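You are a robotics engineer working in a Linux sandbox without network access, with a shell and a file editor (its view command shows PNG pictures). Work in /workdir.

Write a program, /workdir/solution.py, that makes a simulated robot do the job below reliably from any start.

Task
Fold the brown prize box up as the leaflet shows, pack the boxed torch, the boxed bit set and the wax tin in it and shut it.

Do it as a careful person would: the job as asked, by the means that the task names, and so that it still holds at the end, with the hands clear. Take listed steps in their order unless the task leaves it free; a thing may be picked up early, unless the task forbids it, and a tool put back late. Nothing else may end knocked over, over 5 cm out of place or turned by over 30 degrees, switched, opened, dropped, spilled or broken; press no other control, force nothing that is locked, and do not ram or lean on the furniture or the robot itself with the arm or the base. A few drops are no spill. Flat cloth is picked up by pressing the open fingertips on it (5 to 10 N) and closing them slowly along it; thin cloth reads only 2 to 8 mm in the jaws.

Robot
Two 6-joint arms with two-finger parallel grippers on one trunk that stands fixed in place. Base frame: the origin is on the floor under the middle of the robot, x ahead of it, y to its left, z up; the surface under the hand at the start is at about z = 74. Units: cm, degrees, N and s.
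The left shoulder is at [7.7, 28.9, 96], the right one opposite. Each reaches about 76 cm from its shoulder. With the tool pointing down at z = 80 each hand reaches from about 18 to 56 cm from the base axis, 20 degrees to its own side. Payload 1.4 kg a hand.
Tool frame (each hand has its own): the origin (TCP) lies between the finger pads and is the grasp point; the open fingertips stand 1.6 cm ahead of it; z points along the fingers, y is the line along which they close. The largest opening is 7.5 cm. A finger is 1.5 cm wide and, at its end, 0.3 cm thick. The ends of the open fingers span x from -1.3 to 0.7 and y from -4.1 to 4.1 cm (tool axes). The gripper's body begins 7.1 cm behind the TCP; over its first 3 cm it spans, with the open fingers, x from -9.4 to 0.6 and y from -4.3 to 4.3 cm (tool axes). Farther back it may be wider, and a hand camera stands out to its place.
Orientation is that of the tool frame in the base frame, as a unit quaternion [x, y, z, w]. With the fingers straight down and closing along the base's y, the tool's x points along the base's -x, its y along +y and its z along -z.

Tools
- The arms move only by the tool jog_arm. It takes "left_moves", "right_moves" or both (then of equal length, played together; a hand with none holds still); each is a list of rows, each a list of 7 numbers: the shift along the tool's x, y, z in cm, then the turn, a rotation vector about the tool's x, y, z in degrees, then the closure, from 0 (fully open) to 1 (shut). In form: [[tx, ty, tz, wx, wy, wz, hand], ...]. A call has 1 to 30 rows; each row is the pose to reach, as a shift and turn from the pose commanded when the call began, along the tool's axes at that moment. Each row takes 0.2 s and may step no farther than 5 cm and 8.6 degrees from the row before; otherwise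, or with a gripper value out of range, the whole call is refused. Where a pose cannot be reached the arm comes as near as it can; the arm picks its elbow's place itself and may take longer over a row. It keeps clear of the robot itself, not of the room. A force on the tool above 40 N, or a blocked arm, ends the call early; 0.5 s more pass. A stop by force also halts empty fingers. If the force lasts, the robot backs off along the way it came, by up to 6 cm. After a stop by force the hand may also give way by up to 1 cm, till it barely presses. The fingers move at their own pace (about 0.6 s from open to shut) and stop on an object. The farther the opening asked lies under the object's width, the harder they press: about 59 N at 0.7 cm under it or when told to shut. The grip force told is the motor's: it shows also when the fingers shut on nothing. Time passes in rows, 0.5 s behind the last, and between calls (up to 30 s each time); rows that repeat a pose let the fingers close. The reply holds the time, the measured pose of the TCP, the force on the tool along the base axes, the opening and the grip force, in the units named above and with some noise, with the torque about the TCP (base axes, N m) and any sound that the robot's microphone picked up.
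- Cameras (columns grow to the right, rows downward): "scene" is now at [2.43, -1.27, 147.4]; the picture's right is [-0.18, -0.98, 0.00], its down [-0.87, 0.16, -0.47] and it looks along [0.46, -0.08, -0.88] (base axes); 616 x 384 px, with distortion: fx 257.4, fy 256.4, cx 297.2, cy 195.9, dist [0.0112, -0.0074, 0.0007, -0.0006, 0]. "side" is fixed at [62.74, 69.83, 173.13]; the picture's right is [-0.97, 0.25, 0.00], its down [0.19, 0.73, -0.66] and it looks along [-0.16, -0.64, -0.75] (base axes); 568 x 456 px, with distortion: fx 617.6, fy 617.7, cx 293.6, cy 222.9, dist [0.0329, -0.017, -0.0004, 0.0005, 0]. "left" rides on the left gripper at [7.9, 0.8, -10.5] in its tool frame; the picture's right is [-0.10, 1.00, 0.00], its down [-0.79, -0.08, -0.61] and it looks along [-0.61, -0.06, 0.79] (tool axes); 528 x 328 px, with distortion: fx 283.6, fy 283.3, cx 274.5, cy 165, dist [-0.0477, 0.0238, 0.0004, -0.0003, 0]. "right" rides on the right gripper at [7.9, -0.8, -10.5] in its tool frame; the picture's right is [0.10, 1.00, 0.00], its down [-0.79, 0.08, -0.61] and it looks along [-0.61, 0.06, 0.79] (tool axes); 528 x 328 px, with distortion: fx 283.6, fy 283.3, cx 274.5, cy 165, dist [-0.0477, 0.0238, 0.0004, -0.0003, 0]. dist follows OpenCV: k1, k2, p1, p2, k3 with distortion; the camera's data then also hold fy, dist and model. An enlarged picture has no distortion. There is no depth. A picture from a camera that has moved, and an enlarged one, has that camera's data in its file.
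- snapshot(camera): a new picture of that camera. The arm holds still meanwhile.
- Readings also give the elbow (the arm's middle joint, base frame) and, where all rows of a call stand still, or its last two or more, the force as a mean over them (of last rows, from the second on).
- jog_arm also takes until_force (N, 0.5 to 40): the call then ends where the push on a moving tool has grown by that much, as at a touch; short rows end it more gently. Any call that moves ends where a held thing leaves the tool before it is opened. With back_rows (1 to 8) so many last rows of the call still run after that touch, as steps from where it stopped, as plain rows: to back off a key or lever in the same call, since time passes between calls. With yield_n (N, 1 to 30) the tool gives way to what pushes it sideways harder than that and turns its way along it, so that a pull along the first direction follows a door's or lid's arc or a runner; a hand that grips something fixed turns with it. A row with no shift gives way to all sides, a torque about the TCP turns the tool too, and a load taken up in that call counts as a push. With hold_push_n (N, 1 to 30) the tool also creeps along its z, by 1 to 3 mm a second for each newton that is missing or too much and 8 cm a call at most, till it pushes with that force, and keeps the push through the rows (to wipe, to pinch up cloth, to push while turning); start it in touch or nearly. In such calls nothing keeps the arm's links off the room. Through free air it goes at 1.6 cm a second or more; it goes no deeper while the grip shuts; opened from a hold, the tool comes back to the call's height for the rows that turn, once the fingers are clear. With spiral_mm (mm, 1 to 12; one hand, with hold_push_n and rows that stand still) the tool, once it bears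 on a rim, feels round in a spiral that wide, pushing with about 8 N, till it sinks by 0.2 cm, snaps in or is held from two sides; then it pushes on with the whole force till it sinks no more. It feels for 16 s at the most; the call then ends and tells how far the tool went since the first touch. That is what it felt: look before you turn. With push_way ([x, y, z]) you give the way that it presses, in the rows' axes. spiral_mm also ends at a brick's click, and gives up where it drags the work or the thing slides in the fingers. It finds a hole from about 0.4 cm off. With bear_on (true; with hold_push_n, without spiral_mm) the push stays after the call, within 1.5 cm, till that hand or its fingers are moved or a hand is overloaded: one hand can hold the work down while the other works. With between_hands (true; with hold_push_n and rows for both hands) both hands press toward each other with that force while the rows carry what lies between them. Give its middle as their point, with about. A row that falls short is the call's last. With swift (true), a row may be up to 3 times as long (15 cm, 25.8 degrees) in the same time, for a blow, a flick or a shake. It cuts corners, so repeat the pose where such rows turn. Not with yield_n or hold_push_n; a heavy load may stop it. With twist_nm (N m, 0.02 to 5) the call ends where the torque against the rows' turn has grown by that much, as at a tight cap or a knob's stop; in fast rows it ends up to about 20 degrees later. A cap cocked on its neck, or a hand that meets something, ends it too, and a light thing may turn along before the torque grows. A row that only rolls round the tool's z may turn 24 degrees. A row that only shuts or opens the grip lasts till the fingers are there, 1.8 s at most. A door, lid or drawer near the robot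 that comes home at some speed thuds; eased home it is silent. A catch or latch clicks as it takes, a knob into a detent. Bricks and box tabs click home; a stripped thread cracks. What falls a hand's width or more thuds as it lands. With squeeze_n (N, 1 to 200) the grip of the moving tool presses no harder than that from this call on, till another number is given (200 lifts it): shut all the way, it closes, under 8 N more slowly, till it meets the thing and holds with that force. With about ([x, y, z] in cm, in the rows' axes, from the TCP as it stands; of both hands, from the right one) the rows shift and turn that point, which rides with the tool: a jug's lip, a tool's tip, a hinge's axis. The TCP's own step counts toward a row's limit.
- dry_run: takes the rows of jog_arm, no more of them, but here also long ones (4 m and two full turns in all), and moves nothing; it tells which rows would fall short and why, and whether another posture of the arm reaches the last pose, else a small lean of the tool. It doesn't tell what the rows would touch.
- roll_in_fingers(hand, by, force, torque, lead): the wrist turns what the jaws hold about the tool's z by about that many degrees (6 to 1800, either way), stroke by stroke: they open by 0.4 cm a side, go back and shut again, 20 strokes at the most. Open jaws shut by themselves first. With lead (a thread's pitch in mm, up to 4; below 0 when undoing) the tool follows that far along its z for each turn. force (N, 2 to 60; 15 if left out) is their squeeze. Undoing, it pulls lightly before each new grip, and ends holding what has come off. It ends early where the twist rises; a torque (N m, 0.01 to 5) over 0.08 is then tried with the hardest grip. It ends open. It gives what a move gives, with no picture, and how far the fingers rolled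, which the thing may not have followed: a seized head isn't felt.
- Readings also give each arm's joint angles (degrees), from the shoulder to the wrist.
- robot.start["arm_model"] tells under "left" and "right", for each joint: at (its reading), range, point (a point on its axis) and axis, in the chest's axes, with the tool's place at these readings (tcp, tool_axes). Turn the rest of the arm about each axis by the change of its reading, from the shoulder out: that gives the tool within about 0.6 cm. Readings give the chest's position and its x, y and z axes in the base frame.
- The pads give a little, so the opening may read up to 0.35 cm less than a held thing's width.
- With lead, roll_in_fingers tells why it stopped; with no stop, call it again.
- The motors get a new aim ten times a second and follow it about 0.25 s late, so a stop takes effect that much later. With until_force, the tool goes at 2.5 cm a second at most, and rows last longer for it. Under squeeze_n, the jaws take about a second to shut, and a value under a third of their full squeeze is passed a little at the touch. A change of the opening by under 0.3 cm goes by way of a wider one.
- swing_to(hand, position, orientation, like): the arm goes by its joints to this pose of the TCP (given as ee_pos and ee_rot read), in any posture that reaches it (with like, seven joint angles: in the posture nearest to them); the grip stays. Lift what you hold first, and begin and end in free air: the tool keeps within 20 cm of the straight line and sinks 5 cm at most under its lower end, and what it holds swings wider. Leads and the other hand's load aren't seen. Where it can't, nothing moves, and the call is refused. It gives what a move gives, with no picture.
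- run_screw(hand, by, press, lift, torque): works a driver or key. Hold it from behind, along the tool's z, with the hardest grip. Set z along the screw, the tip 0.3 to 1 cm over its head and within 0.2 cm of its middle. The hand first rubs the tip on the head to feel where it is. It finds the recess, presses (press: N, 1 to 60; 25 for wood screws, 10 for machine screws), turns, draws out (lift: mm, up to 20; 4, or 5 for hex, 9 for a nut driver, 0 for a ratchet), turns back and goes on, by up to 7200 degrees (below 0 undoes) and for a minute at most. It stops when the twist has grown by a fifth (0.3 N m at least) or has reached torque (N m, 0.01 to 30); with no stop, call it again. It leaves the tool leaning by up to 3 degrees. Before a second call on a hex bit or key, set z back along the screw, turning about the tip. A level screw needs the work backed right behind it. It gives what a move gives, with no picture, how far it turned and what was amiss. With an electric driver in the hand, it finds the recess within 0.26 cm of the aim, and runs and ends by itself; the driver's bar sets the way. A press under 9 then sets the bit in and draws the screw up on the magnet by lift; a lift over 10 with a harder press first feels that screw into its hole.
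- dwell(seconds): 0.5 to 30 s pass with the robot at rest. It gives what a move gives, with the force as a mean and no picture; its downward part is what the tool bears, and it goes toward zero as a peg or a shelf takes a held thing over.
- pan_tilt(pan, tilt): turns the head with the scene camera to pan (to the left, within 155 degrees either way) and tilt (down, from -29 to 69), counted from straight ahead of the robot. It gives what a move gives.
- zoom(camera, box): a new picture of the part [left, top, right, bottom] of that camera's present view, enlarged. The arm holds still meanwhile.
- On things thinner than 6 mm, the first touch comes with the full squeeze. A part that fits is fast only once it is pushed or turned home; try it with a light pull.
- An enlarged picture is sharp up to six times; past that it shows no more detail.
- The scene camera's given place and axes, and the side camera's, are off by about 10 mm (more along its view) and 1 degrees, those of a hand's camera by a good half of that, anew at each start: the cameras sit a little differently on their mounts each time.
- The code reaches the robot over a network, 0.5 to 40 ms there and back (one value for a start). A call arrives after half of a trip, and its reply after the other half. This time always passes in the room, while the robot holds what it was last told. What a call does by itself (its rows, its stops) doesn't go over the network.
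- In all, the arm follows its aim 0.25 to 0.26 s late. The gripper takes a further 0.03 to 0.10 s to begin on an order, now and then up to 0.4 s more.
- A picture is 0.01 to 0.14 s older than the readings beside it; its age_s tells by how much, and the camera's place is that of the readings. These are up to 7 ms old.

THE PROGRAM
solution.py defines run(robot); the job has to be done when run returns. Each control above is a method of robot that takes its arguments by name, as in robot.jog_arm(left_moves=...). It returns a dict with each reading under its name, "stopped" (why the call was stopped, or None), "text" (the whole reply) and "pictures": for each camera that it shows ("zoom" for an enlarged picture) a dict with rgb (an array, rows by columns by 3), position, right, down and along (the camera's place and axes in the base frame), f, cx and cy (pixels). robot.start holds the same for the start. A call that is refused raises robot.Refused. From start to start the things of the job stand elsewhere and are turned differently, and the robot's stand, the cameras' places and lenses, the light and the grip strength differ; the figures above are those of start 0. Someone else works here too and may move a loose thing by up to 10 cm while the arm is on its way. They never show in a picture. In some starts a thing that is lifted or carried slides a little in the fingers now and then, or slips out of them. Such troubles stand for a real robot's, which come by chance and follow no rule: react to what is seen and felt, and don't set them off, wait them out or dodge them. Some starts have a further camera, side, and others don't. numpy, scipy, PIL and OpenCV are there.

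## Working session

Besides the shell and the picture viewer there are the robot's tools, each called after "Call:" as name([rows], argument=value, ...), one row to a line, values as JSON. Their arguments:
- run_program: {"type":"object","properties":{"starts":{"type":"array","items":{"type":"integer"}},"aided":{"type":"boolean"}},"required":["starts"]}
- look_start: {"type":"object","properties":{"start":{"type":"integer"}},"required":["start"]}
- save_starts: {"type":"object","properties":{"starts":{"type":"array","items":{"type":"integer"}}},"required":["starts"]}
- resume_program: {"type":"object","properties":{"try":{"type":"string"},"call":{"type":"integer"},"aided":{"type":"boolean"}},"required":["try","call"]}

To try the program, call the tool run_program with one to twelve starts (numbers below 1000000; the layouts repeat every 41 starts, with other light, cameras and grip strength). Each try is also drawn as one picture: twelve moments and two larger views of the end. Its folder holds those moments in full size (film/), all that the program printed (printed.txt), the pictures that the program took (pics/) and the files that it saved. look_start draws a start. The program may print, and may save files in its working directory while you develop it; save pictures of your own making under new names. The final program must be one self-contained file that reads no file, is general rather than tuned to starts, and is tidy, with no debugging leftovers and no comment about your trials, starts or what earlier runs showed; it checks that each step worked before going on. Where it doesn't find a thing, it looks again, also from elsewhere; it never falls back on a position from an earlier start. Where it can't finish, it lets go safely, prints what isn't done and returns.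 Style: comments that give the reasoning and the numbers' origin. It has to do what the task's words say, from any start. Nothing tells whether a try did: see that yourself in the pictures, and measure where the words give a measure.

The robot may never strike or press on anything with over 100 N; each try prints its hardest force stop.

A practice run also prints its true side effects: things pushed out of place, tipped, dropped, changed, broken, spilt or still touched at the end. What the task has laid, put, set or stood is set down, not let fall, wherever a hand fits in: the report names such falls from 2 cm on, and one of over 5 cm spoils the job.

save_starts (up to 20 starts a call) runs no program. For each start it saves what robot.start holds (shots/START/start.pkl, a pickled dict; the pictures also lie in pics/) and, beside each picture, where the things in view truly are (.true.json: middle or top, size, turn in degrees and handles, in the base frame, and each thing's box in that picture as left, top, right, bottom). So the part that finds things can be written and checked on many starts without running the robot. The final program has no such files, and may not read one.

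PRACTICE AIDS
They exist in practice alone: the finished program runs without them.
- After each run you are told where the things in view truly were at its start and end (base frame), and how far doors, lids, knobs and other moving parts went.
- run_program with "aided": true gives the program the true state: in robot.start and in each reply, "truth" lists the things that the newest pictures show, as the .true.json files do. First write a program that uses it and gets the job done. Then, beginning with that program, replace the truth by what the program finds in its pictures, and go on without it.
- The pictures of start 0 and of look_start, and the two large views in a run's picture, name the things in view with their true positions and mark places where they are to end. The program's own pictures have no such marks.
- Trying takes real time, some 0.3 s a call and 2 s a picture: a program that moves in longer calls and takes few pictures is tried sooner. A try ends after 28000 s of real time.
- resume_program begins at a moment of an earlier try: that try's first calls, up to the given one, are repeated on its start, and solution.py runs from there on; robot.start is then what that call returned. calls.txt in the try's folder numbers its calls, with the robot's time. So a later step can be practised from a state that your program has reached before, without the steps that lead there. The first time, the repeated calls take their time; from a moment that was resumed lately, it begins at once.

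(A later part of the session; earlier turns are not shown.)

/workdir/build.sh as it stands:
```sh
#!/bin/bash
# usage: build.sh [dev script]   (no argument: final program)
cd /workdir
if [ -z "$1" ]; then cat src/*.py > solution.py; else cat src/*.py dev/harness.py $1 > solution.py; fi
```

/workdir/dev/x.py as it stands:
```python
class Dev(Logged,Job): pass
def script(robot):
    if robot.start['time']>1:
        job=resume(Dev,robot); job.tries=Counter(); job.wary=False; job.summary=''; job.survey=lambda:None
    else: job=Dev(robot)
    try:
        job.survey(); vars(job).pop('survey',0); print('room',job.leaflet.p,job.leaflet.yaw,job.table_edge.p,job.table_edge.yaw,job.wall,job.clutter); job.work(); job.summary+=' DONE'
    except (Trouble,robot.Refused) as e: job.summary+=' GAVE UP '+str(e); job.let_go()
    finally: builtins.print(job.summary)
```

```bash
cd /workdir && ./build.sh dev/x.py && python -c "import solution" && cat src/70_fold.py
```

```text
# ------------------------------------------------------------------ folding
# A crease springs back to 0.59 of the angle that it was held at, so flaps that must stand by
# themselves are folded well past upright.

SET_TIME = 5                    # a fold goes on setting for about this many seconds

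SEATED = -3.3                   # at this rock one finger stands on the card and the other on the table

# Scooping a flap up with one finger. Each step gives the flap's angle, how far the fingertip is
# past the edge, and the share of the thrust along the card that lets friction carry the edge.
SCOOP = [(0, 0, 1), (10, 0, 1), (22, 0, 1), (35, 0.2, 0.7), (50, 0.5, 0.4), (70, 1.0, 0.1), (90, 1.2, 0),
         (112, 1.2, 0), (135, 1.2, 0), (155, 1.2, 0), (175, 1.2, 0)]
# Creasing the inner wall in the jaws: the three creases' angles, the opening, and the force (inward,
# upward). Pressing the front wall back spares the middle crease, so that the wall's top stays in line
# with the front wall and later keeps the ears from slipping under the inner wall.
CREASING = [((72, 7, 6), 2, 3, -1.5), ((72, 7, 6), 0, 2, -2), ((90, 7, 6), 0, 2.5, -3), ((62, 13, 38), 0, -3, -4),
            ((30, 11, 78), 0, -1, -5), ((46, 0, 48), 0, 0, 0), ((46, 0, 47), 3, 0, 0)]
THRUST = 9
GIVE = 0.025
CREASE_TORQUE = 21              # N cm, of one of the long creases

# Rolling a chain of panels over with a fingertip. Each step gives the angle of the first crease,
# that of the further ones together, the hand's rock, its opening, and the force (inward, upward)
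# that a crease's 14 N cm asks for there. At first the finger also pushes along the card, so
# that friction carries the edge up. The jaws open to keep the front wall upright from outside
# while the inner wall goes down.
FRONT_RAISE = [(0, 0, -40, 0, 5, 0.5), (35, 0, -40, 0, 6, 2), (55, 0, -40, 0, 5.5, 2.5), (75, 0, -35, 0, 5.5, 1.5),
               (96, 0, -25, 0, 6.5, -1)]
FRONT_ROLL = [(0, 0, -40, 0, 0.5, 0), (70, 66, -42, 1.5, 1.8, -1.5), (78, 75, -44, 1, 1.5, -2.5), (92, 62, -44, 0.01, 3, -1.5),
              (90, 86, -30, 0.2, 0, -12), (89, 105, -22, 0.3, -1, -18), (89, 125, -14, 0.5, -1, -19),
              (90, 145, -8, 0.5, 0, -16), (90, 160, -4, 0.3, 0, -12), (90, 174, 0, 0.01, 0, -8)]
BACK_ROLL = [(0, 0, -14, 0, 0.5, 0.3), (33, 7, -22, 0, 1, 0.3), (45, 15, -35, 0, 1, 0), (55, 24, -50, 0, 1.3, -0.7),
             (72, 24, -45, 0, 2, 0), (91, 24, -40, 0, 3, 0)]
LID_ROLL = [(0, 0, -32, 0, 0.5, 0), (62, 10, -42, 0, 1, -0.3), (76, 16, -42, 0, 1.5, 0), (86, 27, -40, 0, 1.8, -0.4),
            (89, 41, -36, 0, 1.6, -1.3)]
RIM_SPOTS = V(*product((-5, 0, 5), [7.0], [4.4]))


class Astride:
    """A hand whose jaws close across a crease. Its inner finger is the one toward the parent
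    panel, and `rock` leans the hand that way, which raises the outer finger."""

    def __init__(self, crease, along, facing, tilt):
        self.frame, self.axes = crease @ Pose((0, along, 0)), tool(facing, tilt, 90)
        self.inside = 0         # how far from the crease the inner finger stands

    def pose(self, inner, rock, width):
        return lifted(self.frame @ Pose(inner, RY(rock)) @ Pose((-width / 2, 0, 0), self.axes))

    def hooking(self, outer, rock, width, force=(0, 0, 0)):
        """The stop with the outer fingertip at this place."""
        return stop(self.pose(outer + RY(rock) @ V(width, 0, 0), rock, width), width, self.frame.R @ force)

    def standing(self, rock, width, load=19, asked=None, share=0.0):
        """The stop with the inner finger on the parent panel; `share` of the load is on the outer one."""
        pose = self.pose((self.inside, 0, CARD / 2 - SINK), rock, width)
        return stop(pose, width if asked is None else asked, self.frame.R @ V(0.17, 0, -1) * load,
                    self.frame @ V(self.inside - share * width, 0, 0))

    def clamping(self, rock, radius, opening=0.0, press=0.0):
        """The stop with the jaws round a flap that leans by `rock`, their tips this far from the crease."""
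        return stop(lifted(self.frame @ Pose(R=RY(rock)) @ Pose((0, 0, radius), self.axes)), opening, V(0, 0, -press))


def sprung_back(held):
    return 0.63 * max(held - 11.5, 0)


def ways_astride(crease, places, tilts):
    for hand, along, facing, tilt in product(HANDS, places, (-90, 90), tilts):
        yield hand, Astride(crease, along, facing, tilt), abs(tilt) / 50 + abs(along - places[0]) / 60


def free_edge(card, first, last):
    """The outer corner of the last panel's free edge, seen from the first panel's crease,
    and that panel's slope."""
    frame = card.crease[first].inv() @ card.frame[last]
    return frame @ V(-PANELS[last].length, 0, -CARD / 2), (atan2(frame.R[0, 2], frame.R[0, 0]) + 45) % 360 - 45


def touching(card, name, spot, R, force=0.0, gap=0.0):
    """The stop at which shut fingers with these axes, their tips at `spot` of a panel, just
    meet its outer face or its edge."""
    frame, panel = card.frame[name], PANELS[name]
    tip = Pose(frame @ spot, R)
    local = (frame.inv() @ tip) @ finger_edges(0)
    over = ((local[:, :2] > panel.low[:2]) & (local[:, :2] < panel.high[:2])).all(1)
    return stop(tip.shifted(-frame.R[:, 2] * (local[over, 2].max() + CARD / 2 + gap)), 0, force * frame.R[:, 2])


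def cornering(card, name, way, force=0.0, slack=0.0, press=2.0, rock=None, width=None):
    """The stop with one fingertip on the shut side of the lid and the other on one of its flaps,
    2 cm from the crease. Less `rock` than the way's own lifts that other finger off."""
    *place, full_rock = way
    inside = 2.2 * cos(full_rock) / sin(-full_rock)
    if width is None:
        width = min((inside + CARD / 2 + 2 * cos(card.angles[name]) + slack) / cos(full_rock), FULL_OPENING)
    pose = Astride(card.crease[name] @ Pose(R=RX(180)), *place).pose((inside, 0, CARD / 2), rock or full_rock, width)
    return stop(pose, width, force * card.frame[name].R[:, 2] + press * card.frame["lid"].R[:, 2])


def roll_strokes(card, chain, steps, overlaps, places=(0, -3, 3)):
    """Ways to take a chain of panels through these steps. The fingertip reaches `overlaps` cm
    past the free edge, which rests on the finger's back until the card is steeper than that."""
    first, *further = chain
    begun, bent = card.angles[first], sum(card.angles[name] for name in further)
    skipped = sum(step[0] < begun + 5 for step in steps[1:])
    steps, overlaps = steps[:1] + steps[1 + skipped:], overlaps[:1] + overlaps[1 + skipped:]
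    cards, tips, widths = [], [], []
    for (angle, bend, rock, slack, *_), overlap in zip(steps, overlaps):
        bend = max(bend, bent)
        nearer = np.interp(bend, (50, 105, 140, 180), (0, 8, 24, 58)) if len(further) > 1 else bend
        cards.append(card.bent(dict(zip(chain, (max(angle, begun), nearer, bend - nearer)))))
        edge, slope = free_edge(cards[-1], first, chain[-1])
        slope = max(slope, 101 + rock)          # the finger tapers by 11 degrees
        tips.append(edge + RY(slope) @ V(overlap, 0, 0) - V(0.2 * max(sin(slope), 0), 0, 0))
        widths.append(slack and slack + (CARD / 2 + tips[-1] @ RY(angle)[:, 2]) / sin(angle - rock))
    strokes = []
    for hand, way, cost in ways_astride(card.crease[first], places, range(-40, 41, 10)):
        stops = [stop(way.pose(tip, rock, width), width, way.frame.R @ V(inward, 0, upward))
                 for tip, width, (_, _, rock, _, inward, upward) in zip(tips, widths, steps)]
        beside = stop(way.pose(tips[0] - V(1.2 + overlaps[0] / 2, 0, 0), steps[0][2], 0), 0)
        strokes.append(Stroke(hand, [up(beside, 5), beside, *stops, up(stops[-1], 5)],
                              [card] * 2 + cards + cards[-1:], cost / 2))
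    return allowed(strokes, [*chain, "inner wall", "lid flap"])


class Folder(Survey):
    def begin_pinned(self, strokes, spots=FLOOR_SPOTS, force=HOLD_FORCE):
        """Choose among strokes, pin the box with the other hand and go to the stroke's start."""
        if not strokes:
            raise NoRoom("no hand can get there")
        cards = [strokes[0].cards[k] for k in np.linspace(0, strokes[0].shared - 1, 5).astype(int)]
        stroke, hold = self.best_pair(strokes, [hold for hand in HANDS for hold in self.holds(hand, cards, spots, force)])
        self.approach({hold.hand: hold.stops[0], stroke.hand: stroke.stops[0]})
        self.pin(hold)
        return stroke, hold

    def lift_stroke(self, name, rocks):
        """Raise a flat flap: the inner finger pins the card, the outer one is squeezed against the
        flap's cut edge, and rocking the hand carries that up by friction. Each lift leaves the
        edge higher, so the next takes it deeper in the jaws and gets farther."""
        edge, angle = free_edge(self.card, name, name)
        length, inside, strokes = PANELS[name].length, min(7.05 + edge[0], 4.2), []
        for hand, way, cost in ways_astride(self.card.crease[name], (0, -2, 2), (0, -10, 10, -20, 20)):
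            way.inside = inside
            stops = [up(way.standing(-3, 7.5), 6), way.standing(-3, 7.5), way.standing(14, 4.4), up(way.standing(8, 7.5), 6)]
            reach = np.linalg.norm(way.frame.p - self.arms[hand].foot)          # the less stretched arm is the stiffer
            strokes.append(Stroke(hand, stops, [self.card] * 4, cost + reach / 200, way))
        stroke = self.best_alone(allowed(strokes, [name, PANELS[name].parent]))
        hand, arm, at = stroke.hand, self.arms[stroke.hand], stroke.detail.standing
        narrow = inside + 0.2
        self.approach({hand: stroke.stops[0]})
        self.go(hand, up(at(SEATED, 7.5), 1.0))
        self.settle(hand, tolerance=0.25)
        for top in rocks:
            # A flat flap offers only 3 mm to hold, so it needs the most squeeze, and a share
            # of the press to keep the outer finger right down on the table.
            squeeze, press, share = (np.interp(angle, (4, 18), ends) for ends in ((14, 10), (21, 18), (0.35, 0)))
            width = inside + length * cos(angle)
            self.go(hand, at(SEATED, 7.5, 0), at(SEATED, 7.5, 2.5, share=0.5), at(SEATED, width, 2.5, share=0.5),
                    at(SEATED, width, 14, share=share), speed=2.5)
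            arm.asked_opening = narrow
            self.go(hand, *[at(SEATED, width - 0.3, load, narrow, share) for load in (14, 14, 14, 16, 18, press)], squeeze_n=5)
            self.note('| sq', hand, name)
            seated = arm.opening - length * cos(angle - SEATED)
            for rock in SEATED, top:
                slant = np.degrees(np.arcsin(sin(angle - SEATED) + inside / length * (sin(rock) - sin(SEATED))))
                self.go(hand, at(rock, max(seated * cos(rock) + length * cos(slant), narrow), press, narrow, share * (rock < 0)),
                        speed=1.2, squeeze_n=squeeze)
            self.note(rock, hand, name)
            self.wait(SET_TIME / 2)
            angle, arm.asked_opening = sprung_back(rock + slant), arm.opening
            self.go(hand, at(rock / 2, 7.5, 8), up(at(0, 7.5), 0.8), speed=6, squeeze_n=200)
        self.go(hand, stroke.stops[-1])

    def clamp_stroke(self, name, most):
        """Shut the jaws on a flap whose edge is off the table, and lean it over toward `most`.
        The edge sticks on the outer pad while the inner finger slides out along the card and rights it."""
        edge, angle = free_edge(self.card, name, name)
        length, strokes = PANELS[name].length, []
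        for (hand, way, cost), first, last in product(ways_astride(self.card.crease[name], (0, -2, 2), range(-30, 31, 15)),
                                                      (-16, -10, -4), range(most - 90, 15, -8)):
            # The inner finger needs room in the fold.
            depth = min((edge[2] + CARD / 2) / cos(first), length - np.interp(last, (35, 60), (0.7, 1.3)))
            tip, slants = edge - RY(first) @ V(0, 0, depth), np.linspace(min(angle - first, 80), 90, 5)
            over = way.hooking(tip - V(0.8, 0, 0), first, 2.4 - edge[0])
            closing = [way.hooking(tip + RY(first + slant - angle) @ edge - edge, first,
                                   (depth * cos(slant) + CARD) / sin(slant), V(0, 0, -4)) for slant in slants]
            leaning = [way.clamping(rock, length - depth, 0, 4) for rock in np.linspace(first, last, 5)]
            stops = [up(over, 5), over, *closing, *leaning, *[way.clamping(0, length - depth, wide) for wide in (0, 4)],
                     way.clamping(0, length + 2.5, 4)]
            strokes.append(Stroke(hand, stops, [self.card] * len(stops),
                                  cost / 2 + (most - 90 - last) / 40 + max(45 - angle + first, 0) / 60))
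        stroke = self.best_alone(allowed(strokes, [name, PANELS[name].parent]))
        hand = stroke.hand
        self.approach({hand: stroke.stops[0]})
        self.go(hand, stroke.stops[1], stroke.stops[1])
        self.go(hand, *stroke.stops[2:8], speed=2)
        self.note(self.arms[hand].opening, hand, name)
        self.go(hand, *stroke.stops[8:-3], speed=4)
        self.wait(SET_TIME - 1)
        self.note(self.arms[hand].opening, hand, name)
        self.go(hand, *stroke.stops[-3:], speed=6)

    def scoop_strokes(self, first, last, most, sequel):
        edge, _ = free_edge(self.card, first, last)
        begun = self.card.angles[first]
        steps = [(begun, 0, np.interp(edge[2], (1.2, 2.5), (1, 0.3)))] + [s for s in SCOOP if begun + 3 < s[0] <= most]
        cards = [self.card.bent({first: angle}) for angle, *_ in steps]
        later = [self.card.bent(dict(zip(FRONT_CHAIN, angles))) for angles, *_ in sequel]
        low = edge[2] < 1.3
        strokes = []
        for (hand, way, cost), (lean, wide) in product(ways_astride(self.card.crease[first], (0, -2, 2), (0, -15, 15, -30, 30)),
                                                       ((-25, 3), (-12, 3.5), (-4, 7.5))):
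            stops = []
            for angle, past, share in steps:
                rock = np.interp(angle, (10, 50), (lean, -5)) if sequel else lean
                past, turn = max(past, min((edge[2] + CARD / 2) / cos(rock), 1.5)), RY(angle - begun)
                tip = turn @ edge + RY(max(angle, 90 + rock)) @ V(past, 0, 0)
                touch = tip if angle > 90 + rock else turn @ edge
                lever = np.cross(V(0, 1, 0), touch) / (touch @ touch) * min((angle - begun) / 15, 1)
                force = CREASE_TORQUE * lever - min(share, steps[0][2]) * THRUST * unit(touch)
                if sequel and angle > 30:
                    force[2] = min(force[2], -2.5)
                if not stops:
                    tip, press = tip - V(0, 0, 0.2 * low), V(2.5, 0, -3) * low
                    beside = way.hooking(tip - V(0.9, 0, 0), rock, wide)
                    stops, force = [up(beside, 5), beside, way.hooking(tip, rock, wide, press)], force + press
                stops.append(way.hooking(tip, rock, np.interp(angle, (22, 70), (wide, min(wide, 3.5))), force))
            for card, (_, width, inward, upward) in zip(later, sequel):
< truncated lines 235-290 >
...max(angles[wall], 85)))})
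                 for angle in np.linspace(angles[name], most, 9)]
        spot = V(-3.2, -0.3 * np.sign(self.card.frame[name].R[2, 1]), 0)
        strokes = []
        for hand in HANDS:
            for R, cost in self.attitudes(hand, cards[0].frame[name] @ spot):
                beside = touching(cards[0], name, spot, R, gap=0.9)
                sweep = [touching(card, name, spot, R, force=1) for card in cards[1:]]
                stops = [up(beside, 5), beside, *sweep, up(sweep[-1], 5)]
                # The farther the tips must stand off, the more the finger bears on the ear's top edge.
                standoff = max(np.linalg.norm(place[0].p - card.frame[name] @ spot) for place, card in zip(stops[1:], cards))
                if min(place[0].p[2] for place in stops) > TABLE + 0.9:
                    strokes.append(Stroke(hand, stops, [cards[0], *cards, cards[-1]], cost + standoff / 10))
        return allowed(strokes, [name])

    def ear_stroke(self, name, most):
        stroke, hold = self.begin_pinned(self.ear_strokes(name, most))
        self.go(stroke.hand, *stroke.stops[1:-1], speed=7)
        self.wait(SET_TIME - 1)
        self.note('held', stroke.hand, name)
        self.peek()
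        self.go(stroke.hand, stroke.stops[-1])
        self.unpin(hold)

    def raise_stroke(self):
        stroke, hold = self.begin_pinned(roll_strokes(self.card, FRONT_CHAIN[:2], FRONT_RAISE, [0.9] * len(FRONT_RAISE)))
        self.go(stroke.hand, stroke.stops[1])
        self.go(stroke.hand, *stroke.stops[2:-1], speed=4)
        self.wait(SET_TIME - 1)
        self.peek()
        self.go(stroke.hand, up(stroke.stops[-3], 0), up(stroke.stops[-3], 7))
        self.unpin(hold)

    def front_stroke(self):
        """Roll the front wall over the ears with one hand. Then the other presses on its top while
        the first pinches the double wall, until the tabs click into their slots."""
        loose = self.card.bent(dict(zip(FRONT_CHAIN, (45, 0, 45)))) if self.card.rolled else self.card
        strokes = roll_strokes(loose, FRONT_CHAIN, FRONT_ROLL, [0.9] * 7 + [1.0, 1.2, 1.2], (0, -4, 4, -6.3, 6.3))
        rolled, presses = strokes[0].cards[-1].bent({name: 88 for name in ROLLED if name not in FRONT_CHAIN}), []
        for hand in HANDS:
            for press in self.holds(hand, [rolled], V((-7.2, 7.2, 4.75), (7.2, 7.2, 4.75)), V(0, 0, -28)):
                _, across, slant = abs(self.card.pose.R.T @ press.stops[1][0].R[:, 0])
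                press.add_cost(0.2 * (1 - across) + 0.4 * slant)        # the fingertips should lie across the narrow top
                presses.append(press)
        touched = [*FRONT_CHAIN, "near front ear", "far front ear"]
        ends = [Stroke(stroke.hand, [stroke.stops[-2]] * 2, [rolled] * 2, stroke.cost / 3) for stroke in strokes]
        end, press = self.best_pair(allowed(ends, touched), allowed(presses, touched))
        hand, pinch = end.hand, end.stops[0][0]
        if self.card.rolled:
            self.approach({hand: up(stop(pinch, 3.5), 6)})
            self.go(hand, pinch)
        else:
            strokes = [stroke for stroke in strokes if stroke.hand == hand and (stroke.stops[-2][0].gap(pinch) < V(1, 85)).all()]
            along = (self.card.pose.inv() @ pinch.p)[0]
            stroke, hold = self.begin_pinned(allowed(strokes, touched), FLOOR_SPOTS[abs(FLOOR_SPOTS[:, 0] - along) < 4.6])
            self.clicked = False
            self.roll_over(stroke)
            self.go(hand, end.stops[0])
            self.card = rolled
            self.unpin(hold)
        self.lock_tabs(hand, pinch, press)

    def roll_over(self, stroke):
        hand, extra = stroke.hand, 0
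        self.go(hand, stroke.stops[1])
        self.settle(hand)
        self.go(hand, *stroke.stops[2:-7], speed=3)
        self.note('', hand, *FRONT_CHAIN, 'near front ear')
        # The ears spring up under the wall's top; press on until the fingertip is as low as it should be.
        for pose, opening, push in stroke.stops[-7:-1]:
            for _ in range(6):
                self.go(hand, (pose, opening, push - V(0, 0, extra, 0, 0, 0)), speed=3)
                high = self.arms[hand].tip.p[2] - pose.p[2] + GIVE * (extra - push[2])
                extra = np.clip(extra + 4 * (high - 0.3), 0, 9)
                if high < 0.45:
                    break
            self.note(int(extra), hand, *FRONT_CHAIN, 'near front ear', 'near side')

    def lock_tabs(self, hand, pinch, press):
        self.travel({press.hand: press.stops[0]})
        self.go(press.hand, up(press.stops[1], 1.2))
        self.settle(press.hand)
        self.go(press.hand, up(press.stops[1], 0), up(press.stops[1], 0), speed=4)
        for narrowest in 0.8, 0.8, 0.7, 0.8, 0.6:
            self.go(press.hand, press.stops[1])
            self.go(hand, stop(pinch, narrowest), stop(pinch, narrowest), speed=0.3)
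            self.note(narrowest, hand, *FRONT_CHAIN)
            self.go(hand, stop(pinch, 1.3), stop(pinch, 1.3))
            if self.clicked:
                break
            if narrowest == 0.7:            # the tabs may have gone past their slots
                self.go(press.hand, up(press.stops[1], 0))
        self.go(hand, *[stop(pinch, 2.5)] * 2)
        self.unpin(press)
        self.rest(press.hand)
        wide = 2.5 if self.clicked else FULL_OPENING         # a wall that springs back must not wedge in the jaws
        self.go(hand, stop(pinch, wide), stop(pinch, wide), up(stop(pinch, wide), 8))

    def lid_lift(self):
        """Lift the lid by a wing, so that it springs back to lie clear of the table."""
        angles = np.linspace((self.card.angles["back wall"], self.card.angles["lid"]), (50, 6), 5)
        cards = [self.card.bent({"back wall": wall, "lid": lid}) for wall, lid in angles]
        turns, strokes = angles.sum(1) - angles[0].sum(), []
        for hand, side, facing, tilt, place in product(HANDS, SIDES, (-90, 90), (-30, -20, -10, 0), (-22, -19)):
            wing = side + " wing"
            spot = PANELS[wing].flat.inv() @ V(9.5 * SIDES[side], place, CARD / 2)
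            stops = [stop(Pose(card.frame[wing] @ spot, card.pose.R @ tool(facing, tilt + 0.85 * turn, 90)), 3.5)
                     for card, turn in zip(cards, turns)]
            strokes.append(Stroke(hand, [stop(stops[0][0] @ Pose((0, 0, -6)), 3.5), *stops], [cards[0], *cards]))
        stroke, hold = self.begin_pinned(allowed(strokes, ["lid", "near wing", "far wing"]))
        hand, poses = stroke.hand, [place[0] for place in stroke.stops[1:]]
        self.go(hand, stroke.stops[1], stroke.stops[1], *[stop(poses[0], 0)] * 3, *poses[1:], speed=7, squeeze_n=20)
        self.wait(SET_TIME - 1)
        self.peek()
        self.go(hand, poses[3], poses[2], stop(poses[2], 3.5), poses[2], poses[2] @ Pose((0, 0, -6)), squeeze_n=200)
        self.card = cards[2]
        self.unpin(hold)

    def back_stroke(self):
        stroke, hold = self.begin_pinned(roll_strokes(self.card, BACK_CHAIN, BACK_ROLL, [1.5, 1.5, 2.5] + [10.5] * 3))
        for place in stroke.stops[1:-1]:
            self.go(stroke.hand, place, speed=6)
            self.note('', stroke.hand, *BACK_CHAIN)
        self.wait(SET_TIME - 1)
        self.peek()
        eased = stroke.stops[-4][0]             # ease the lid back to where it stands by itself
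        self.go(stroke.hand, stroke.stops[-3], stop(eased), eased.shifted(self.card.pose.R @ V(0, -3, 0)), speed=6)
        self.card = self.card.bent({"back wall": sprung_back(90), "lid": sprung_back(25)})
        self.unpin(hold)

    def pushes(self, hand, name, spot, cards, forces):
        """Ways to bring shut fingers up to a panel's outer face and push on it through these states."""
        strokes = []
        for R, cost in self.attitudes(hand, cards[0].frame[name] @ spot):
            beside = touching(cards[0], name, spot, R, gap=1.2)
            stops = [touching(card, name, spot, R, force) for card, force in zip(cards, forces)]
            standoff = np.linalg.norm(stops[1][0].p - cards[1].frame[name] @ spot)
            strokes.append(Stroke(hand, [stop(beside[0] @ Pose((0, 0, -2)), 0), beside, *stops], cards[:1] * 2 + cards,
                                  cost + standoff / 3))
        return allowed(strokes, [name, "lid"])

    def together(self, right, left, speed=3):
        self.run({"right": self.line("right", [right], speed), "left": self.line("left", [left], speed)})

    def shut_stroke(self):
        if self.card.lid_turn < 137:        # beyond that the wings are inside already
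            self.tuck_wings()
            self.wary = False
        self.tuck_flap()

    def tuck_wings(self):
        """The wings spring out too far to pass the sides. So the right hand brings the lid over,
        reaches round its edge with one finger, and the two hands squeeze both wings in at once."""
        cards = [self.card.bent({"back wall": 89, "lid": lid, **dict.fromkeys(WINGS if wings else (), wings)})
                 for lid, wings in ((41, 0), (41, 94), (64, 94))]
        forces, grips = (0, 2.5, 2), []
        for way in product([0], (-90, 90), range(-30, 31, 10), (-24, -30)):
            turning = [cornering(cards[0], "near wing", way, slack=1.1, rock=rock, width=width)
                       for rock, width in ((5, 0), (5, None), (None, None))]
            stops = [cornering(card, "near wing", way, force) for card, force in zip(cards, forces)]
            grips.append(Stroke("right", turning + stops, cards[:1] * 3 + cards, abs(way[2]) / 100, way))
        grip, push = self.best_pair(allowed(grips, ["lid", "near wing", "near side"]),
                                    self.pushes("left", "far wing", V(-2, 0, 0), cards, forces))
        along = (self.card.crease["lid"].inv() @ grip.stops[0][0].p)[1]
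        strokes = roll_strokes(self.card, BACK_CHAIN, LID_ROLL, [3] + [7.3] * (len(LID_ROLL) - 1), places=[along])
        for stroke in strokes:
            stroke.stops[-1] = grip.stops[0]
        stroke, hold = self.begin_pinned([stroke for stroke in strokes if stroke.hand == "right"], RIM_SPOTS,
                                         self.card.pose.R @ V(0, -3, -12))
        for place in stroke.stops[1:] + grip.stops[1:3]:
            self.go("right", place, speed=5)
            self.note('', "right", *BACK_CHAIN, *WINGS)
        self.card = cards[0]
        self.go("left", up(hold.stops[-2], 0), hold.stops[-2][0] @ Pose((0, 0, -3)))
        self.travel({"left": push.stops[0]})
        for pair in zip(grip.stops[2:], push.stops[1:]):
            self.together(*pair)
            self.peek(w=26)
        self.card = cards[-1].bent(dict.fromkeys(WINGS, 87))
        freed = [cornering(self.card, "near wing", grip.detail, slack=1.5, rock=rock, width=width)
                 for rock, width in ((None, None), (5, None), (5, 0))]
        self.together(freed[0], push.stops[0])
        self.go("right", *freed[1:], touching(self.card, "lid", V(-7.1, along, 0), stroke.stops[-3][0].R, 2), speed=5)

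    def tuck_flap(self):
        """The left hand takes the lid over and bends its flap in, while the right one backs the box."""
        cards = [self.card, *[self.card.bent({"back wall": 89, "lid": lid, "lid flap": flap})
                              for lid, flap in ((67, 108), (83, 104))]]
        shut, forces, grips = cards[-1].bent({"lid": 91, "lid flap": 90}), (0, 2.2, 1.8), []
        for way in product((0, -3, 3), (-90, 90), range(-30, 31, 15), (-25, -35, -45)):
            over = cornering(self.card, "lid flap", way, slack=1.5, press=0)
            stops = [cornering(card, "lid flap", way, force) for card, force in zip(cards, forces)]
            pressing = [cornering(card, "lid flap", way, slack=1, rock=rock, press=press)
                        for card, rock, press in ((cards[-1], None, 3), (cards[-1], 5, 3), (shut, 5, 6))]
            grips.append(Stroke("left", [up(over, 4), over, *stops, *pressing, up(pressing[-1], 5)],
                                cards[:1] * 2 + cards + cards[-1:] * 2 + [shut] * 2,
                                abs(way[0]) / 30 + abs(way[2]) / 100 - (way[3] + 25) / 100, way, shared=3))
        touched = ["lid", "lid flap", *FRONT_CHAIN]
        holding = self.arms["right"].target
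        still = Stroke("right", [stop(holding, 0)] * 2, [self.card] * 2)
        grip, _ = self.best_pair(allowed(grips, touched), allowed([still], ["lid"]))
        along = (self.card.frame["back wall"].inv() @ grip.stops[1][0].p)[1]
        fence, _ = self.best_pair(self.pushes("right", "back wall", V(-3, along, 0), cards, forces),
                                  allowed([Stroke("left", grip.stops, grip.cards)], touched))
        self.approach({"left": grip.stops[0]})
        self.go("left", grip.stops[1], speed=5)
        self.go("right", holding @ Pose((0, 0, -4)))
        self.travel({"right": fence.stops[0]})
        for pair in zip(fence.stops[1:] + [fence.stops[2]], grip.stops[1:]):
            self.together(*pair)
            self.peek(w=26)
        self.go("left", *grip.stops[-3:-1], speed=3)
        self.go("right", fence.stops[1], fence.stops[0])
        self.wait(SET_TIME)
        self.peek(w=26)
        self.go("left", up(grip.stops[-2], 0), grip.stops[-1], speed=3)
        self.card = shut

    def drag(self, goal):
        """Slide the blank to a new pose under a fingertip of each hand."""
        cards = [Card(self.card.pose.toward(goal, share), self.card.angles) for share in (0, 0.1, 0.5, 1)]
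        left, right = self.best_pair(self.holds("left", cards, FLOOR_SPOTS[1::2], V(0, 0, -7)),
                                     self.holds("right", cards, V((0, -19, CARD), (4, -15, CARD)), V(0, 0, -7)))
        self.approach({hold.hand: hold.stops[0] for hold in (left, right)})
        self.pin(left, right)
        self.run({hold.hand: self.line(hold.hand, hold.stops[2:-1], 6) for hold in (left, right)})
        self.card = cards[-1]
        self.unpin(left, right)

    def slide(self, goal):
        """Once the sides stand fast, one hand can take the box by a side and slide it to a new pose."""
        cards = [Card(self.card.pose.toward(goal, share), self.card.angles) for share in (0, 0, 0.5, 1, 1)]
        strokes = []
        for side in "near side", "far side":
            for hand, way, cost in ways_astride(self.card.crease[side], (0, -3, 3), range(-30, 31, 15)):
                grip = self.card.pose.inv() @ way.clamping(0, 2.9)[0]
                stops = [up(stop(card.pose @ grip, 2), height) for card, height in zip(cards, (4.5, 0, 0, 0, 4.5))]
                strokes += allowed([Stroke(hand, stops, cards, cost)], [side])
        stroke = self.best_alone(strokes)
        hand, (above, first, middle, last, away) = stroke.hand, stroke.stops
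        self.approach({hand: above})
        self.go(hand, first, stop(first[0], 0), first[0], middle[0], last[0], last[0], last, last, away, speed=7)
        self.card = cards[-1]
```

Call:
run_program(starts=[16,7,2,1], aided=true)

```text
start 16: the program crashed; ended at 169 s after 99 calls; force stops 0; side effects: none; picture: runs/068_start16/film.png
truly, at the start (base frame, cm): brown prize box middle [40.1, -11.9, 74.1], turned -177.0 degrees; boxed torch middle [54.6, 19.0, 75.3], turned -179.0 degrees; brown prize box inside top [40.1, -12.1, 74.3], turned -177.0 degrees; boxed bit set middle [30.2, 15.0, 75.0], turned -155.0 degrees; wax tin middle [40.4, 21.6, 75.0], turned 174.0 degrees; brown prize box right side middle [29.4, -12.4, 74.1], turned to 0.0 degrees (shut 90.0, open 0.0); brown prize box right front ear middle [29.0, -2.5, 74.1], turned to -0.0 degrees (shut 90.0, open 0.0); brown prize box right back ear middle [29.8, -22.0, 74.1], turned to 0.0 degrees (shut 90.0, open 0.0); brown prize box front wall middle [39.7, -2.2, 74.1], turned to -0.0 degrees (shut 90.0, open 0.0); steel ball middle [37.3, 32.0, 75.9], turned -90.0 degrees; brown prize box wall top middle [39.5, 0.2, 74.1], turned to 0.0 degrees (shut 90.0, open 0.0); brown prize box inner wall middle [39.4, 2.5, 74.1], turned to 0.0 degrees (shut 90.0, open 0.0); steel ball middle [37.3, 36.0, 75.9], turned -90.0 degrees; brown prize box back wall middle [40.5, -21.6, 74.1], turned to -0.0 degrees (shut 90.0, open 0.0); teal cell middle [41.5, 33.8, 75.7], turned -90.0 degrees; thumb nut middle [30.2, 39.5, 74.6], turned -90.0 degrees
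truly, at the end (base frame, cm): brown prize box middle [37.9, -9.9, 74.1], turned -179.0 degrees; boxed torch middle [54.6, 19.0, 75.3], turned -179.0 degrees; brown prize box inside top [37.9, -10.1, 74.3], turned -179.0 degrees; boxed bit set middle [30.2, 15.0, 75.0], turned -155.0 degrees; wax tin middle [40.4, 21.6, 75.0], turned 174.0 degrees; thumb nut middle [30.2, 39.5, 74.6], turned -90.0 degrees; steel ball middle [37.3, 36.0, 75.9], turned -90.0 degrees; steel ball middle [37.3, 32.0, 75.9], turned -90.0 degrees; steel ball middle [37.3, 40.0, 75.9], turned -90.0 degrees; thumb nut middle [30.2, 45.5, 74.6], turned -90.0 degrees; brown prize box right lid wing middle [28.4, -29.2, 74.2], turned to 0.2 degrees (shut 90.0, open 0.0); steel ball middle [37.3, 44.0, 75.9], turned -90.0 degrees; teal cell middle [41.5, 33.8, 75.7], turned -90.0 degrees; brown prize box lid flap middle [38.2, -37.6, 74.2], turned to 0.2 degrees (shut 90.0, open 0.0); teal cell middle [41.5, 42.2, 75.7], turned -90.0 degrees; brown prize box lid middle [38.1, -28.8, 74.2], turned to -0.0 degrees (shut 90.0, open 0.0)
truly, parts that move: brown prize box right side turns from 90 (shut) to 0 (open) degrees: 0 at the start, 0 to 41.8 on the way, 18.8 at the end; brown prize box right front ear turns from 90 (shut) to 0 (open) degrees: -0 at the start, -0 to -0 on the way, 0 at the end; brown prize box right back ear turns from 90 (shut) to 0 (open) degrees: 0 at the start, 0 to 0.3 on the way, 0.3 at the end; brown prize box front wall turns from 90 (shut) to 0 (open) degrees: -0 at the start, -0 to 0.1 on the way, 0 at the end; brown prize box wall top turns from 90 (shut) to 0 (open) degrees: 0 at the start, 0 to 0 on the way, 0 at the end; brown prize box inner wall turns from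 90 (shut) to 0 (open) degrees: 0 at the start, 0 to 0 on the way, 0 at the end; brown prize box back wall turns from 90 (shut) to 0 (open) degrees: -0 at the start, -0 to 0.1 on the way, 0 at the end; brown prize box right lid wing turns from 90 (shut) to 0 (open) degrees: 0 at the start, 0 to 0.2 on the way, 0.2 at the end
 mo liNS
end call 99 t 168.5 cpu 11
Traceback (most recent call last):
  File "solution.py", line 2207, in run
    try: script(robot)
         ~~~~~~^^^^^^^
  File "solution.py", line 2285, in script
    job.survey(); vars(job).pop('survey',0); print('room',job.leaflet.p,job.leaflet.yaw,job.table_edge.p,job.table_edge.yaw,job.wall,job.clutter); job.work(); job.summary+=' DONE'
                                                                                                                                                   ~~~~~~~~^^
  File "solution.py", line 2114, in work
    goal = self.pose_with_room(do) if isinstance(trouble, NoRoom) else self.better_pose()
                                                                       ~~~~~~~~~~~~~~~~^^
  File "solution.py", line 2015, in better_pose
    costs = self.awkwardness(np.vstack([BOX_POSES, V(*self.card.pose.p[:2], self.card.pose.yaw)]))
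  File "solution.py", line 1999, in awkwardness
    supported += [(-13.5, 0, 0)] * (card.angles["near side"] < 45)
                 ~~~~~~~~~~~~~~~~^~~~~~~~~~~~~~~~~~~~~~~~~~~~~~~~~
TypeError: can't multiply sequence by non-int of type 'numpy.bool'

start 7: the program crashed; ended at 167 s after 99 calls; force stops 0; side effects: none; picture: runs/068_start7/film.png
truly, at the start (base frame, cm): brown prize box middle [43.5, -7.5, 74.1], turned -177.0 degrees; boxed torch middle [53.2, 10.6, 75.3], turned -22.0 degrees; brown prize box inside top [43.5, -7.6, 74.3], turned -177.0 degrees; boxed bit set middle [38.7, 13.6, 75.0], turned -152.0 degrees; wax tin middle [57.6, 19.9, 75.0], turned -107.0 degrees; brown prize box right side middle [32.8, -8.0, 74.1], turned to 0.0 degrees (shut 90.0, open 0.0); brown prize box right front ear middle [32.3, 1.9, 74.1], turned to -0.0 degrees (shut 90.0, open 0.0); brown prize box right back ear middle [33.2, -17.6, 74.1], turned to 0.0 degrees (shut 90.0, open 0.0); brown prize box front wall middle [43.0, 2.3, 74.1], turned to -0.0 degrees (shut 90.0, open 0.0); brown prize box wall top middle [42.9, 4.6, 74.1], turned to 0.0 degrees (shut 90.0, open 0.0); brown prize box back wall middle [43.9, -17.2, 74.1], turned to -0.0 degrees (shut 90.0, open 0.0); brown prize box inner wall middle [42.8, 7.0, 74.1], turned to 0.0 degrees (shut 90.0, open 0.0); brown prize box right lid wing middle [34.6, -27.1, 74.1], turned to 0.0 degrees (shut 90.0, open 0.0); brown prize box left side middle [54.2, -7.0, 74.1], turned to 0.0 degrees (shut 90.0, open 0.0); brown prize box lid middle [44.4, -26.4, 74.1], turned to 0.0 degrees (shut 90.0, open 0.0); brown prize box left front ear middle [53.7, 2.9, 74.1], turned to -0.0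 degrees (shut 90.0, open 0.0)
truly, at the end (base frame, cm): brown prize box middle [41.9, -9.2, 74.1], turned -177.0 degrees; boxed torch middle [53.2, 10.6, 75.3], turned -22.0 degrees; brown prize box inside top [41.9, -9.4, 74.3], turned -177.0 degrees; boxed bit set middle [38.7, 13.6, 75.0], turned -152.0 degrees; wax tin middle [57.6, 19.9, 75.0], turned -107.0 degrees; thumb nut middle [35.2, 39.5, 74.6], turned -90.0 degrees; thumb nut middle [35.2, 45.5, 74.6], turned -90.0 degrees; steel ball middle [42.3, 36.0, 75.9], turned -90.0 degrees; steel ball middle [42.3, 32.0, 75.9], turned -90.0 degrees; steel ball middle [42.3, 40.0, 75.9], turned -90.0 degrees; brown prize box right lid wing middle [33.2, -28.9, 74.2], turned to 0.2 degrees (shut 90.0, open 0.0); steel ball middle [42.3, 44.0, 75.9], turned -90.0 degrees; teal cell middle [46.5, 33.8, 75.7], turned -90.0 degrees; brown prize box right back ear middle [31.8, -19.5, 74.8], turned to 0.1 degrees (shut 90.0, open 0.0); teal cell middle [46.5, 42.2, 75.7], turned -90.0 degrees; brown prize box lid flap middle [43.3, -36.9, 74.2], turned to 0.2 degrees (shut 90.0, open 0.0)
truly, parts that move: brown prize box right side turns from 90 (shut) to 0 (open) degrees: 0 at the start, 0 to 40.9 on the way, 18.6 at the end; brown prize box right front ear turns from 90 (shut) to 0 (open) degrees: -0 at the start, -0 to 0.1 on the way, 0 at the end; brown prize box right back ear turns from 90 (shut) to 0 (open) degrees: 0 at the start, 0 to 0.1 on the way, 0.1 at the end; brown prize box front wall turns from 90 (shut) to 0 (open) degrees: -0 at the start, -0 to 0.1 on the way, 0.1 at the end; brown prize box wall top turns from 90 (shut) to 0 (open) degrees: 0 at the start, 0 to 0 on the way, -0 at the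 end; brown prize box back wall turns from 90 (shut) to 0 (open) degrees: -0 at the start, -0 to 0.2 on the way, 0.1 at the end; brown prize box inner wall turns from 90 (shut) to 0 (open) degrees: 0 at the start, 0 to 0 on the way, -0 at the end; brown prize box right lid wing turns from 90 (shut) to 0 (open) degrees: 0 at the start, 0 to 0.2 on the way, 0.2 at the end
 mo liNS
end call 99 t 165.9 cpu 11
Traceback (most recent call last):
  File "solution.py", line 2207, in run
    try: script(robot)
         ~~~~~~^^^^^^^
  File "solution.py", line 2285, in script
    job.survey(); vars(job).pop('survey',0); print('room',job.leaflet.p,job.leaflet.yaw,job.table_edge.p,job.table_edge.yaw,job.wall,job.clutter); job.work(); job.summary+=' DONE'
                                                                                                                                                   ~~~~~~~~^^
  File "solution.py", line 2114, in work
    goal = self.pose_with_room(do) if isinstance(trouble, NoRoom) else self.better_pose()
                                                                       ~~~~~~~~~~~~~~~~^^
  File "solution.py", line 2015, in better_pose
    costs = self.awkwardness(np.vstack([BOX_POSES, V(*self.card.pose.p[:2], self.card.pose.yaw)]))
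  File "solution.py", line 1999, in awkwardness
    supported += [(-13.5, 0, 0)] * (card.angles["near side"] < 45)
                 ~~~~~~~~~~~~~~~~^~~~~~~~~~~~~~~~~~~~~~~~~~~~~~~~~
TypeError: can't multiply sequence by non-int of type 'numpy.bool'

start 2: the program crashed; ended at 249 s after 810 calls; force stops 0; side effects: none; picture: runs/068_start2/film.png
truly, at the start (base frame, cm): brown prize box middle [36.6, -7.3, 74.1], turned -177.0 degrees; boxed torch middle [52.9, 19.3, 75.3], turned 51.0 degrees; brown prize box inside top [36.6, -7.4, 74.3], turned -177.0 degrees; boxed bit set middle [33.6, 14.9, 75.0], turned 17.0 degrees; wax tin middle [23.4, 13.2, 75.0], turned -109.0 degrees; brown prize box right side middle [25.9, -7.8, 74.1], turned to 0.0 degrees (shut 90.0, open 0.0); brown prize box right front ear middle [25.4, 2.0, 74.1], turned to -0.0 degrees (shut 90.0, open 0.0); brown prize box front wall middle [36.1, 2.5, 74.1], turned to -0.0 degrees (shut 90.0, open 0.0); brown prize box wall top middle [36.0, 4.8, 74.1], turned to 0.0 degrees (shut 90.0, open 0.0); brown prize box right back ear middle [26.5, -17.5, 74.1], turned to 0.0 degrees (shut 90.0, open 0.0); steel ball middle [32.3, 32.0, 75.9], turned -90.0 degrees; brown prize box inner wall middle [35.9, 7.2, 74.1], turned to 0.0 degrees (shut 90.0, open 0.0); teal cell middle [36.5, 33.8, 75.7], turned -90.0 degrees; brown prize box back wall middle [37.2, -17.0, 74.1], turned to -0.0 degrees (shut 90.0, open 0.0); steel ball middle [32.3, 36.0, 75.9], turned -90.0 degrees; steel ball middle [32.3, 40.0, 75.9], turned -90.0 degrees
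truly, at the end (base frame, cm): brown prize box middle [35.9, -12.1, 74.1], turned 179.0 degrees; boxed torch middle [52.9, 19.3, 75.3], turned 51.0 degrees; brown prize box inside top [35.9, -12.2, 74.3], turned 179.0 degrees; boxed bit set middle [33.6, 14.9, 75.0], turned 17.0 degrees; wax tin middle [23.4, 13.2, 75.0], turned -109.0 degrees; steel ball middle [32.3, 36.0, 75.9], turned -90.0 degrees; steel ball middle [32.3, 40.0, 75.9], turned -90.0 degrees; steel ball middle [32.3, 32.0, 75.9], turned -90.0 degrees; thumb nut middle [25.2, 39.5, 74.6], turned -90.0 degrees; steel ball middle [32.3, 44.0, 75.9], turned -90.0 degrees; brown prize box right lid wing middle [25.8, -31.1, 74.2], turned to 0.3 degrees (shut 90.0, open 0.0); teal cell middle [36.5, 33.8, 75.7], turned -90.0 degrees; thumb nut middle [25.2, 45.5, 74.6], turned -90.0 degrees; teal cell middle [36.5, 42.2, 75.7], turned -90.0 degrees; brown prize box lid flap middle [35.3, -39.8, 74.2], turned to 0.5 degrees (shut 90.0, open 0.0); brown prize box right back ear middle [26.6, -21.5, 76.1], turned to 0.1 degrees (shut 90.0, open 0.0)
truly, parts that move: brown prize box right side turns from 90 (shut) to 0 (open) degrees: 0 at the start, 0 to 133 on the way, 76.3 at the end; brown prize box right front ear turns from 90 (shut) to 0 (open) degrees: -0 at the start, -0.1 to -0 on the way, -0.1 at the end; brown prize box front wall turns from 90 (shut) to 0 (open) degrees: -0 at the start, -0 to 0.2 on the way, 0.1 at the end; brown prize box wall top turns from 90 (shut) to 0 (open) degrees: 0 at the start, 0 to 0 on the way, 0 at the end; brown prize box right back ear turns from 90 (shut) to 0 (open) degrees: 0 at the start, 0 to 0.7 on the way, 0.1 at the end; brown prize box inner wall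 turns from 90 (shut) to 0 (open) degrees: 0 at the start, 0 to 0 on the way, -0 at the end; brown prize box back wall turns from 90 (shut) to 0 (open) degrees: -0 at the start, -0 to 0.2 on the way, 0 at the end; brown prize box right lid wing turns from 90 (shut) to 0 (open) degrees: 0 at the start, 0 to 0.3 on the way, 0.3 at the end
 mo liNS beNS!T beNS!N mo beNS
end call 810 t 247.7 cpu 38
Traceback (most recent call last):
  File "solution.py", line 2207, in run
    try: script(robot)
         ~~~~~~^^^^^^^
  File "solution.py", line 2285, in script
    job.survey(); vars(job).pop('survey',0); print('room',job.leaflet.p,job.leaflet.yaw,job.table_edge.p,job.table_edge.yaw,job.wall,job.clutter); job.work(); job.summary+=' DONE'
                                                                                                                                                   ~~~~~~~~^^
  File "solution.py", line 2114, in work
    goal = self.pose_with_room(do) if isinstance(trouble, NoRoom) else self.better_pose()
                                                                       ~~~~~~~~~~~~~~~~^^
  File "solution.py", line 2015, in better_pose
    costs = self.awkwardness(np.vstack([BOX_POSES, V(*self.card.pose.p[:2], self.card.pose.yaw)]))
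  File "solution.py", line 1999, in awkwardness
    supported += [(-13.5, 0, 0)] * (card.angles["near side"] < 45)
                 ~~~~~~~~~~~~~~~~^~~~~~~~~~~~~~~~~~~~~~~~~~~~~~~~~
TypeError: can't multiply sequence by non-int of type 'numpy.bool'

start 1: the program crashed; ended at 167 s after 98 calls; force stops 0; side effects: none; picture: runs/068_start1/film.png
truly, at the start (base frame, cm): brown prize box middle [50.6, -4.4, 74.1], turned 169.0 degrees; boxed torch middle [43.5, 27.8, 75.3], turned 159.0 degrees; brown prize box inside top [50.5, -4.6, 74.3], turned 169.0 degrees; boxed bit set middle [41.0, 17.2, 75.0], turned 133.0 degrees; wax tin middle [53.1, 16.5, 75.0], turned 89.0 degrees; brown prize box right back ear middle [38.2, -11.8, 74.1], turned to 0.0 degrees (shut 90.0, open 0.0); brown prize box right side middle [40.1, -2.3, 74.1], turned to 0.0 degrees (shut 90.0, open 0.0); brown prize box right front ear middle [42.1, 7.4, 74.1], turned to -0.0 degrees (shut 90.0, open 0.0); brown prize box right lid wing middle [37.2, -21.3, 74.1], turned to 0.0 degrees (shut 90.0, open 0.0); brown prize box back wall middle [48.6, -14.0, 74.1], turned to -0.0 degrees (shut 90.0, open 0.0); brown prize box lid middle [46.8, -23.0, 74.1], turned to 0.0 degrees (shut 90.0, open 0.0); brown prize box inner wall middle [53.4, 9.7, 74.1], turned to 0.0 degrees (shut 90.0, open 0.0); brown prize box wall top middle [53.0, 7.4, 74.1], turned to 0.0 degrees (shut 90.0, open 0.0); brown prize box front wall middle [52.5, 5.1, 74.1], turned to -0.0 degrees (shut 90.0, open 0.0); steel ball middle [47.3, 37.0, 75.9], turned -90.0 degrees; steel ball middle [47.3, 41.0, 75.9], turned -90.0 degrees
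truly, at the end (base frame, cm): brown prize box middle [47.5, -10.1, 74.1], turned 178.0 degrees; boxed torch middle [43.5, 27.8, 75.3], turned 159.0 degrees; brown prize box inside top [47.4, -10.2, 74.3], turned 178.0 degrees; boxed bit set middle [41.0, 17.2, 75.0], turned 133.0 degrees; wax tin middle [53.1, 16.5, 75.0], turned 89.0 degrees; brown prize box right lid wing middle [37.2, -29.0, 74.2], turned to 0.2 degrees (shut 90.0, open 0.0); thumb nut middle [40.2, 44.5, 74.6], turned -90.0 degrees; brown prize box right back ear middle [36.6, -19.4, 74.8], turned to 0.1 degrees (shut 90.0, open 0.0); thumb nut middle [40.2, 50.5, 74.6], turned -90.0 degrees; steel ball middle [47.3, 37.0, 75.9], turned -90.0 degrees; steel ball middle [47.3, 41.0, 75.9], turned -90.0 degrees; brown prize box lid flap middle [46.7, -37.7, 74.2], turned to 0.3 degrees (shut 90.0, open 0.0); steel ball middle [47.3, 45.0, 75.9], turned -90.0 degrees; brown prize box lid middle [46.9, -29.0, 74.2], turned to -0.0 degrees (shut 90.0, open 0.0); steel ball middle [47.3, 49.0, 75.9], turned -90.0 degrees; teal cell middle [51.5, 38.8, 75.7], turned -90.0 degrees
truly, parts that move: brown prize box right back ear turns from 90 (shut) to 0 (open) degrees: 0 at the start, 0 to 0.1 on the way, 0.1 at the end; brown prize box right side turns from 90 (shut) to 0 (open) degrees: 0 at the start, 0 to 41.6 on the way, 18.6 at the end; brown prize box right front ear turns from 90 (shut) to 0 (open) degrees: -0 at the start, -0 to -0 on the way, 0 at the end; brown prize box right lid wing turns from 90 (shut) to 0 (open) degrees: 0 at the start, 0 to 0.2 on the way, 0.2 at the end; brown prize box back wall turns from 90 (shut) to 0 (open) degrees: -0 at the start, -0 to 0.1 on the way,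 0 at the end; brown prize box lid turns from 90 (shut) to 0 (open) degrees: 0 at the start, -0.1 to 0 on the way, -0 at the end; brown prize box inner wall turns from 90 (shut) to 0 (open) degrees: 0 at the start, 0 to 0 on the way, -0 at the end; brown prize box wall top turns from 90 (shut) to 0 (open) degrees: 0 at the start, 0 to 0 on the way, -0 at the end
 mo liNS
end call 98 t 166.3 cpu 11
Traceback (most recent call last):
  File "solution.py", line 2207, in run
    try: script(robot)
         ~~~~~~^^^^^^^
  File "solution.py", line 2285, in script
    job.survey(); vars(job).pop('survey',0); print('room',job.leaflet.p,job.leaflet.yaw,job.table_edge.p,job.table_edge.yaw,job.wall,job.clutter); job.work(); job.summary+=' DONE'
                                                                                                                                                   ~~~~~~~~^^
  File "solution.py", line 2114, in work
    goal = self.pose_with_room(do) if isinstance(trouble, NoRoom) else self.better_pose()
                                                                       ~~~~~~~~~~~~~~~~^^
  File "solution.py", line 2015, in better_pose
    costs = self.awkwardness(np.vstack([BOX_POSES, V(*self.card.pose.p[:2], self.card.pose.yaw)]))
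  File "solution.py", line 1999, in awkwardness
    supported += [(-13.5, 0, 0)] * (card.angles["near side"] < 45)
                 ~~~~~~~~~~~~~~~~^~~~~~~~~~~~~~~~~~~~~~~~~~~~~~~~~
TypeError: can't multiply sequence by non-int of type 'numpy.bool'
```

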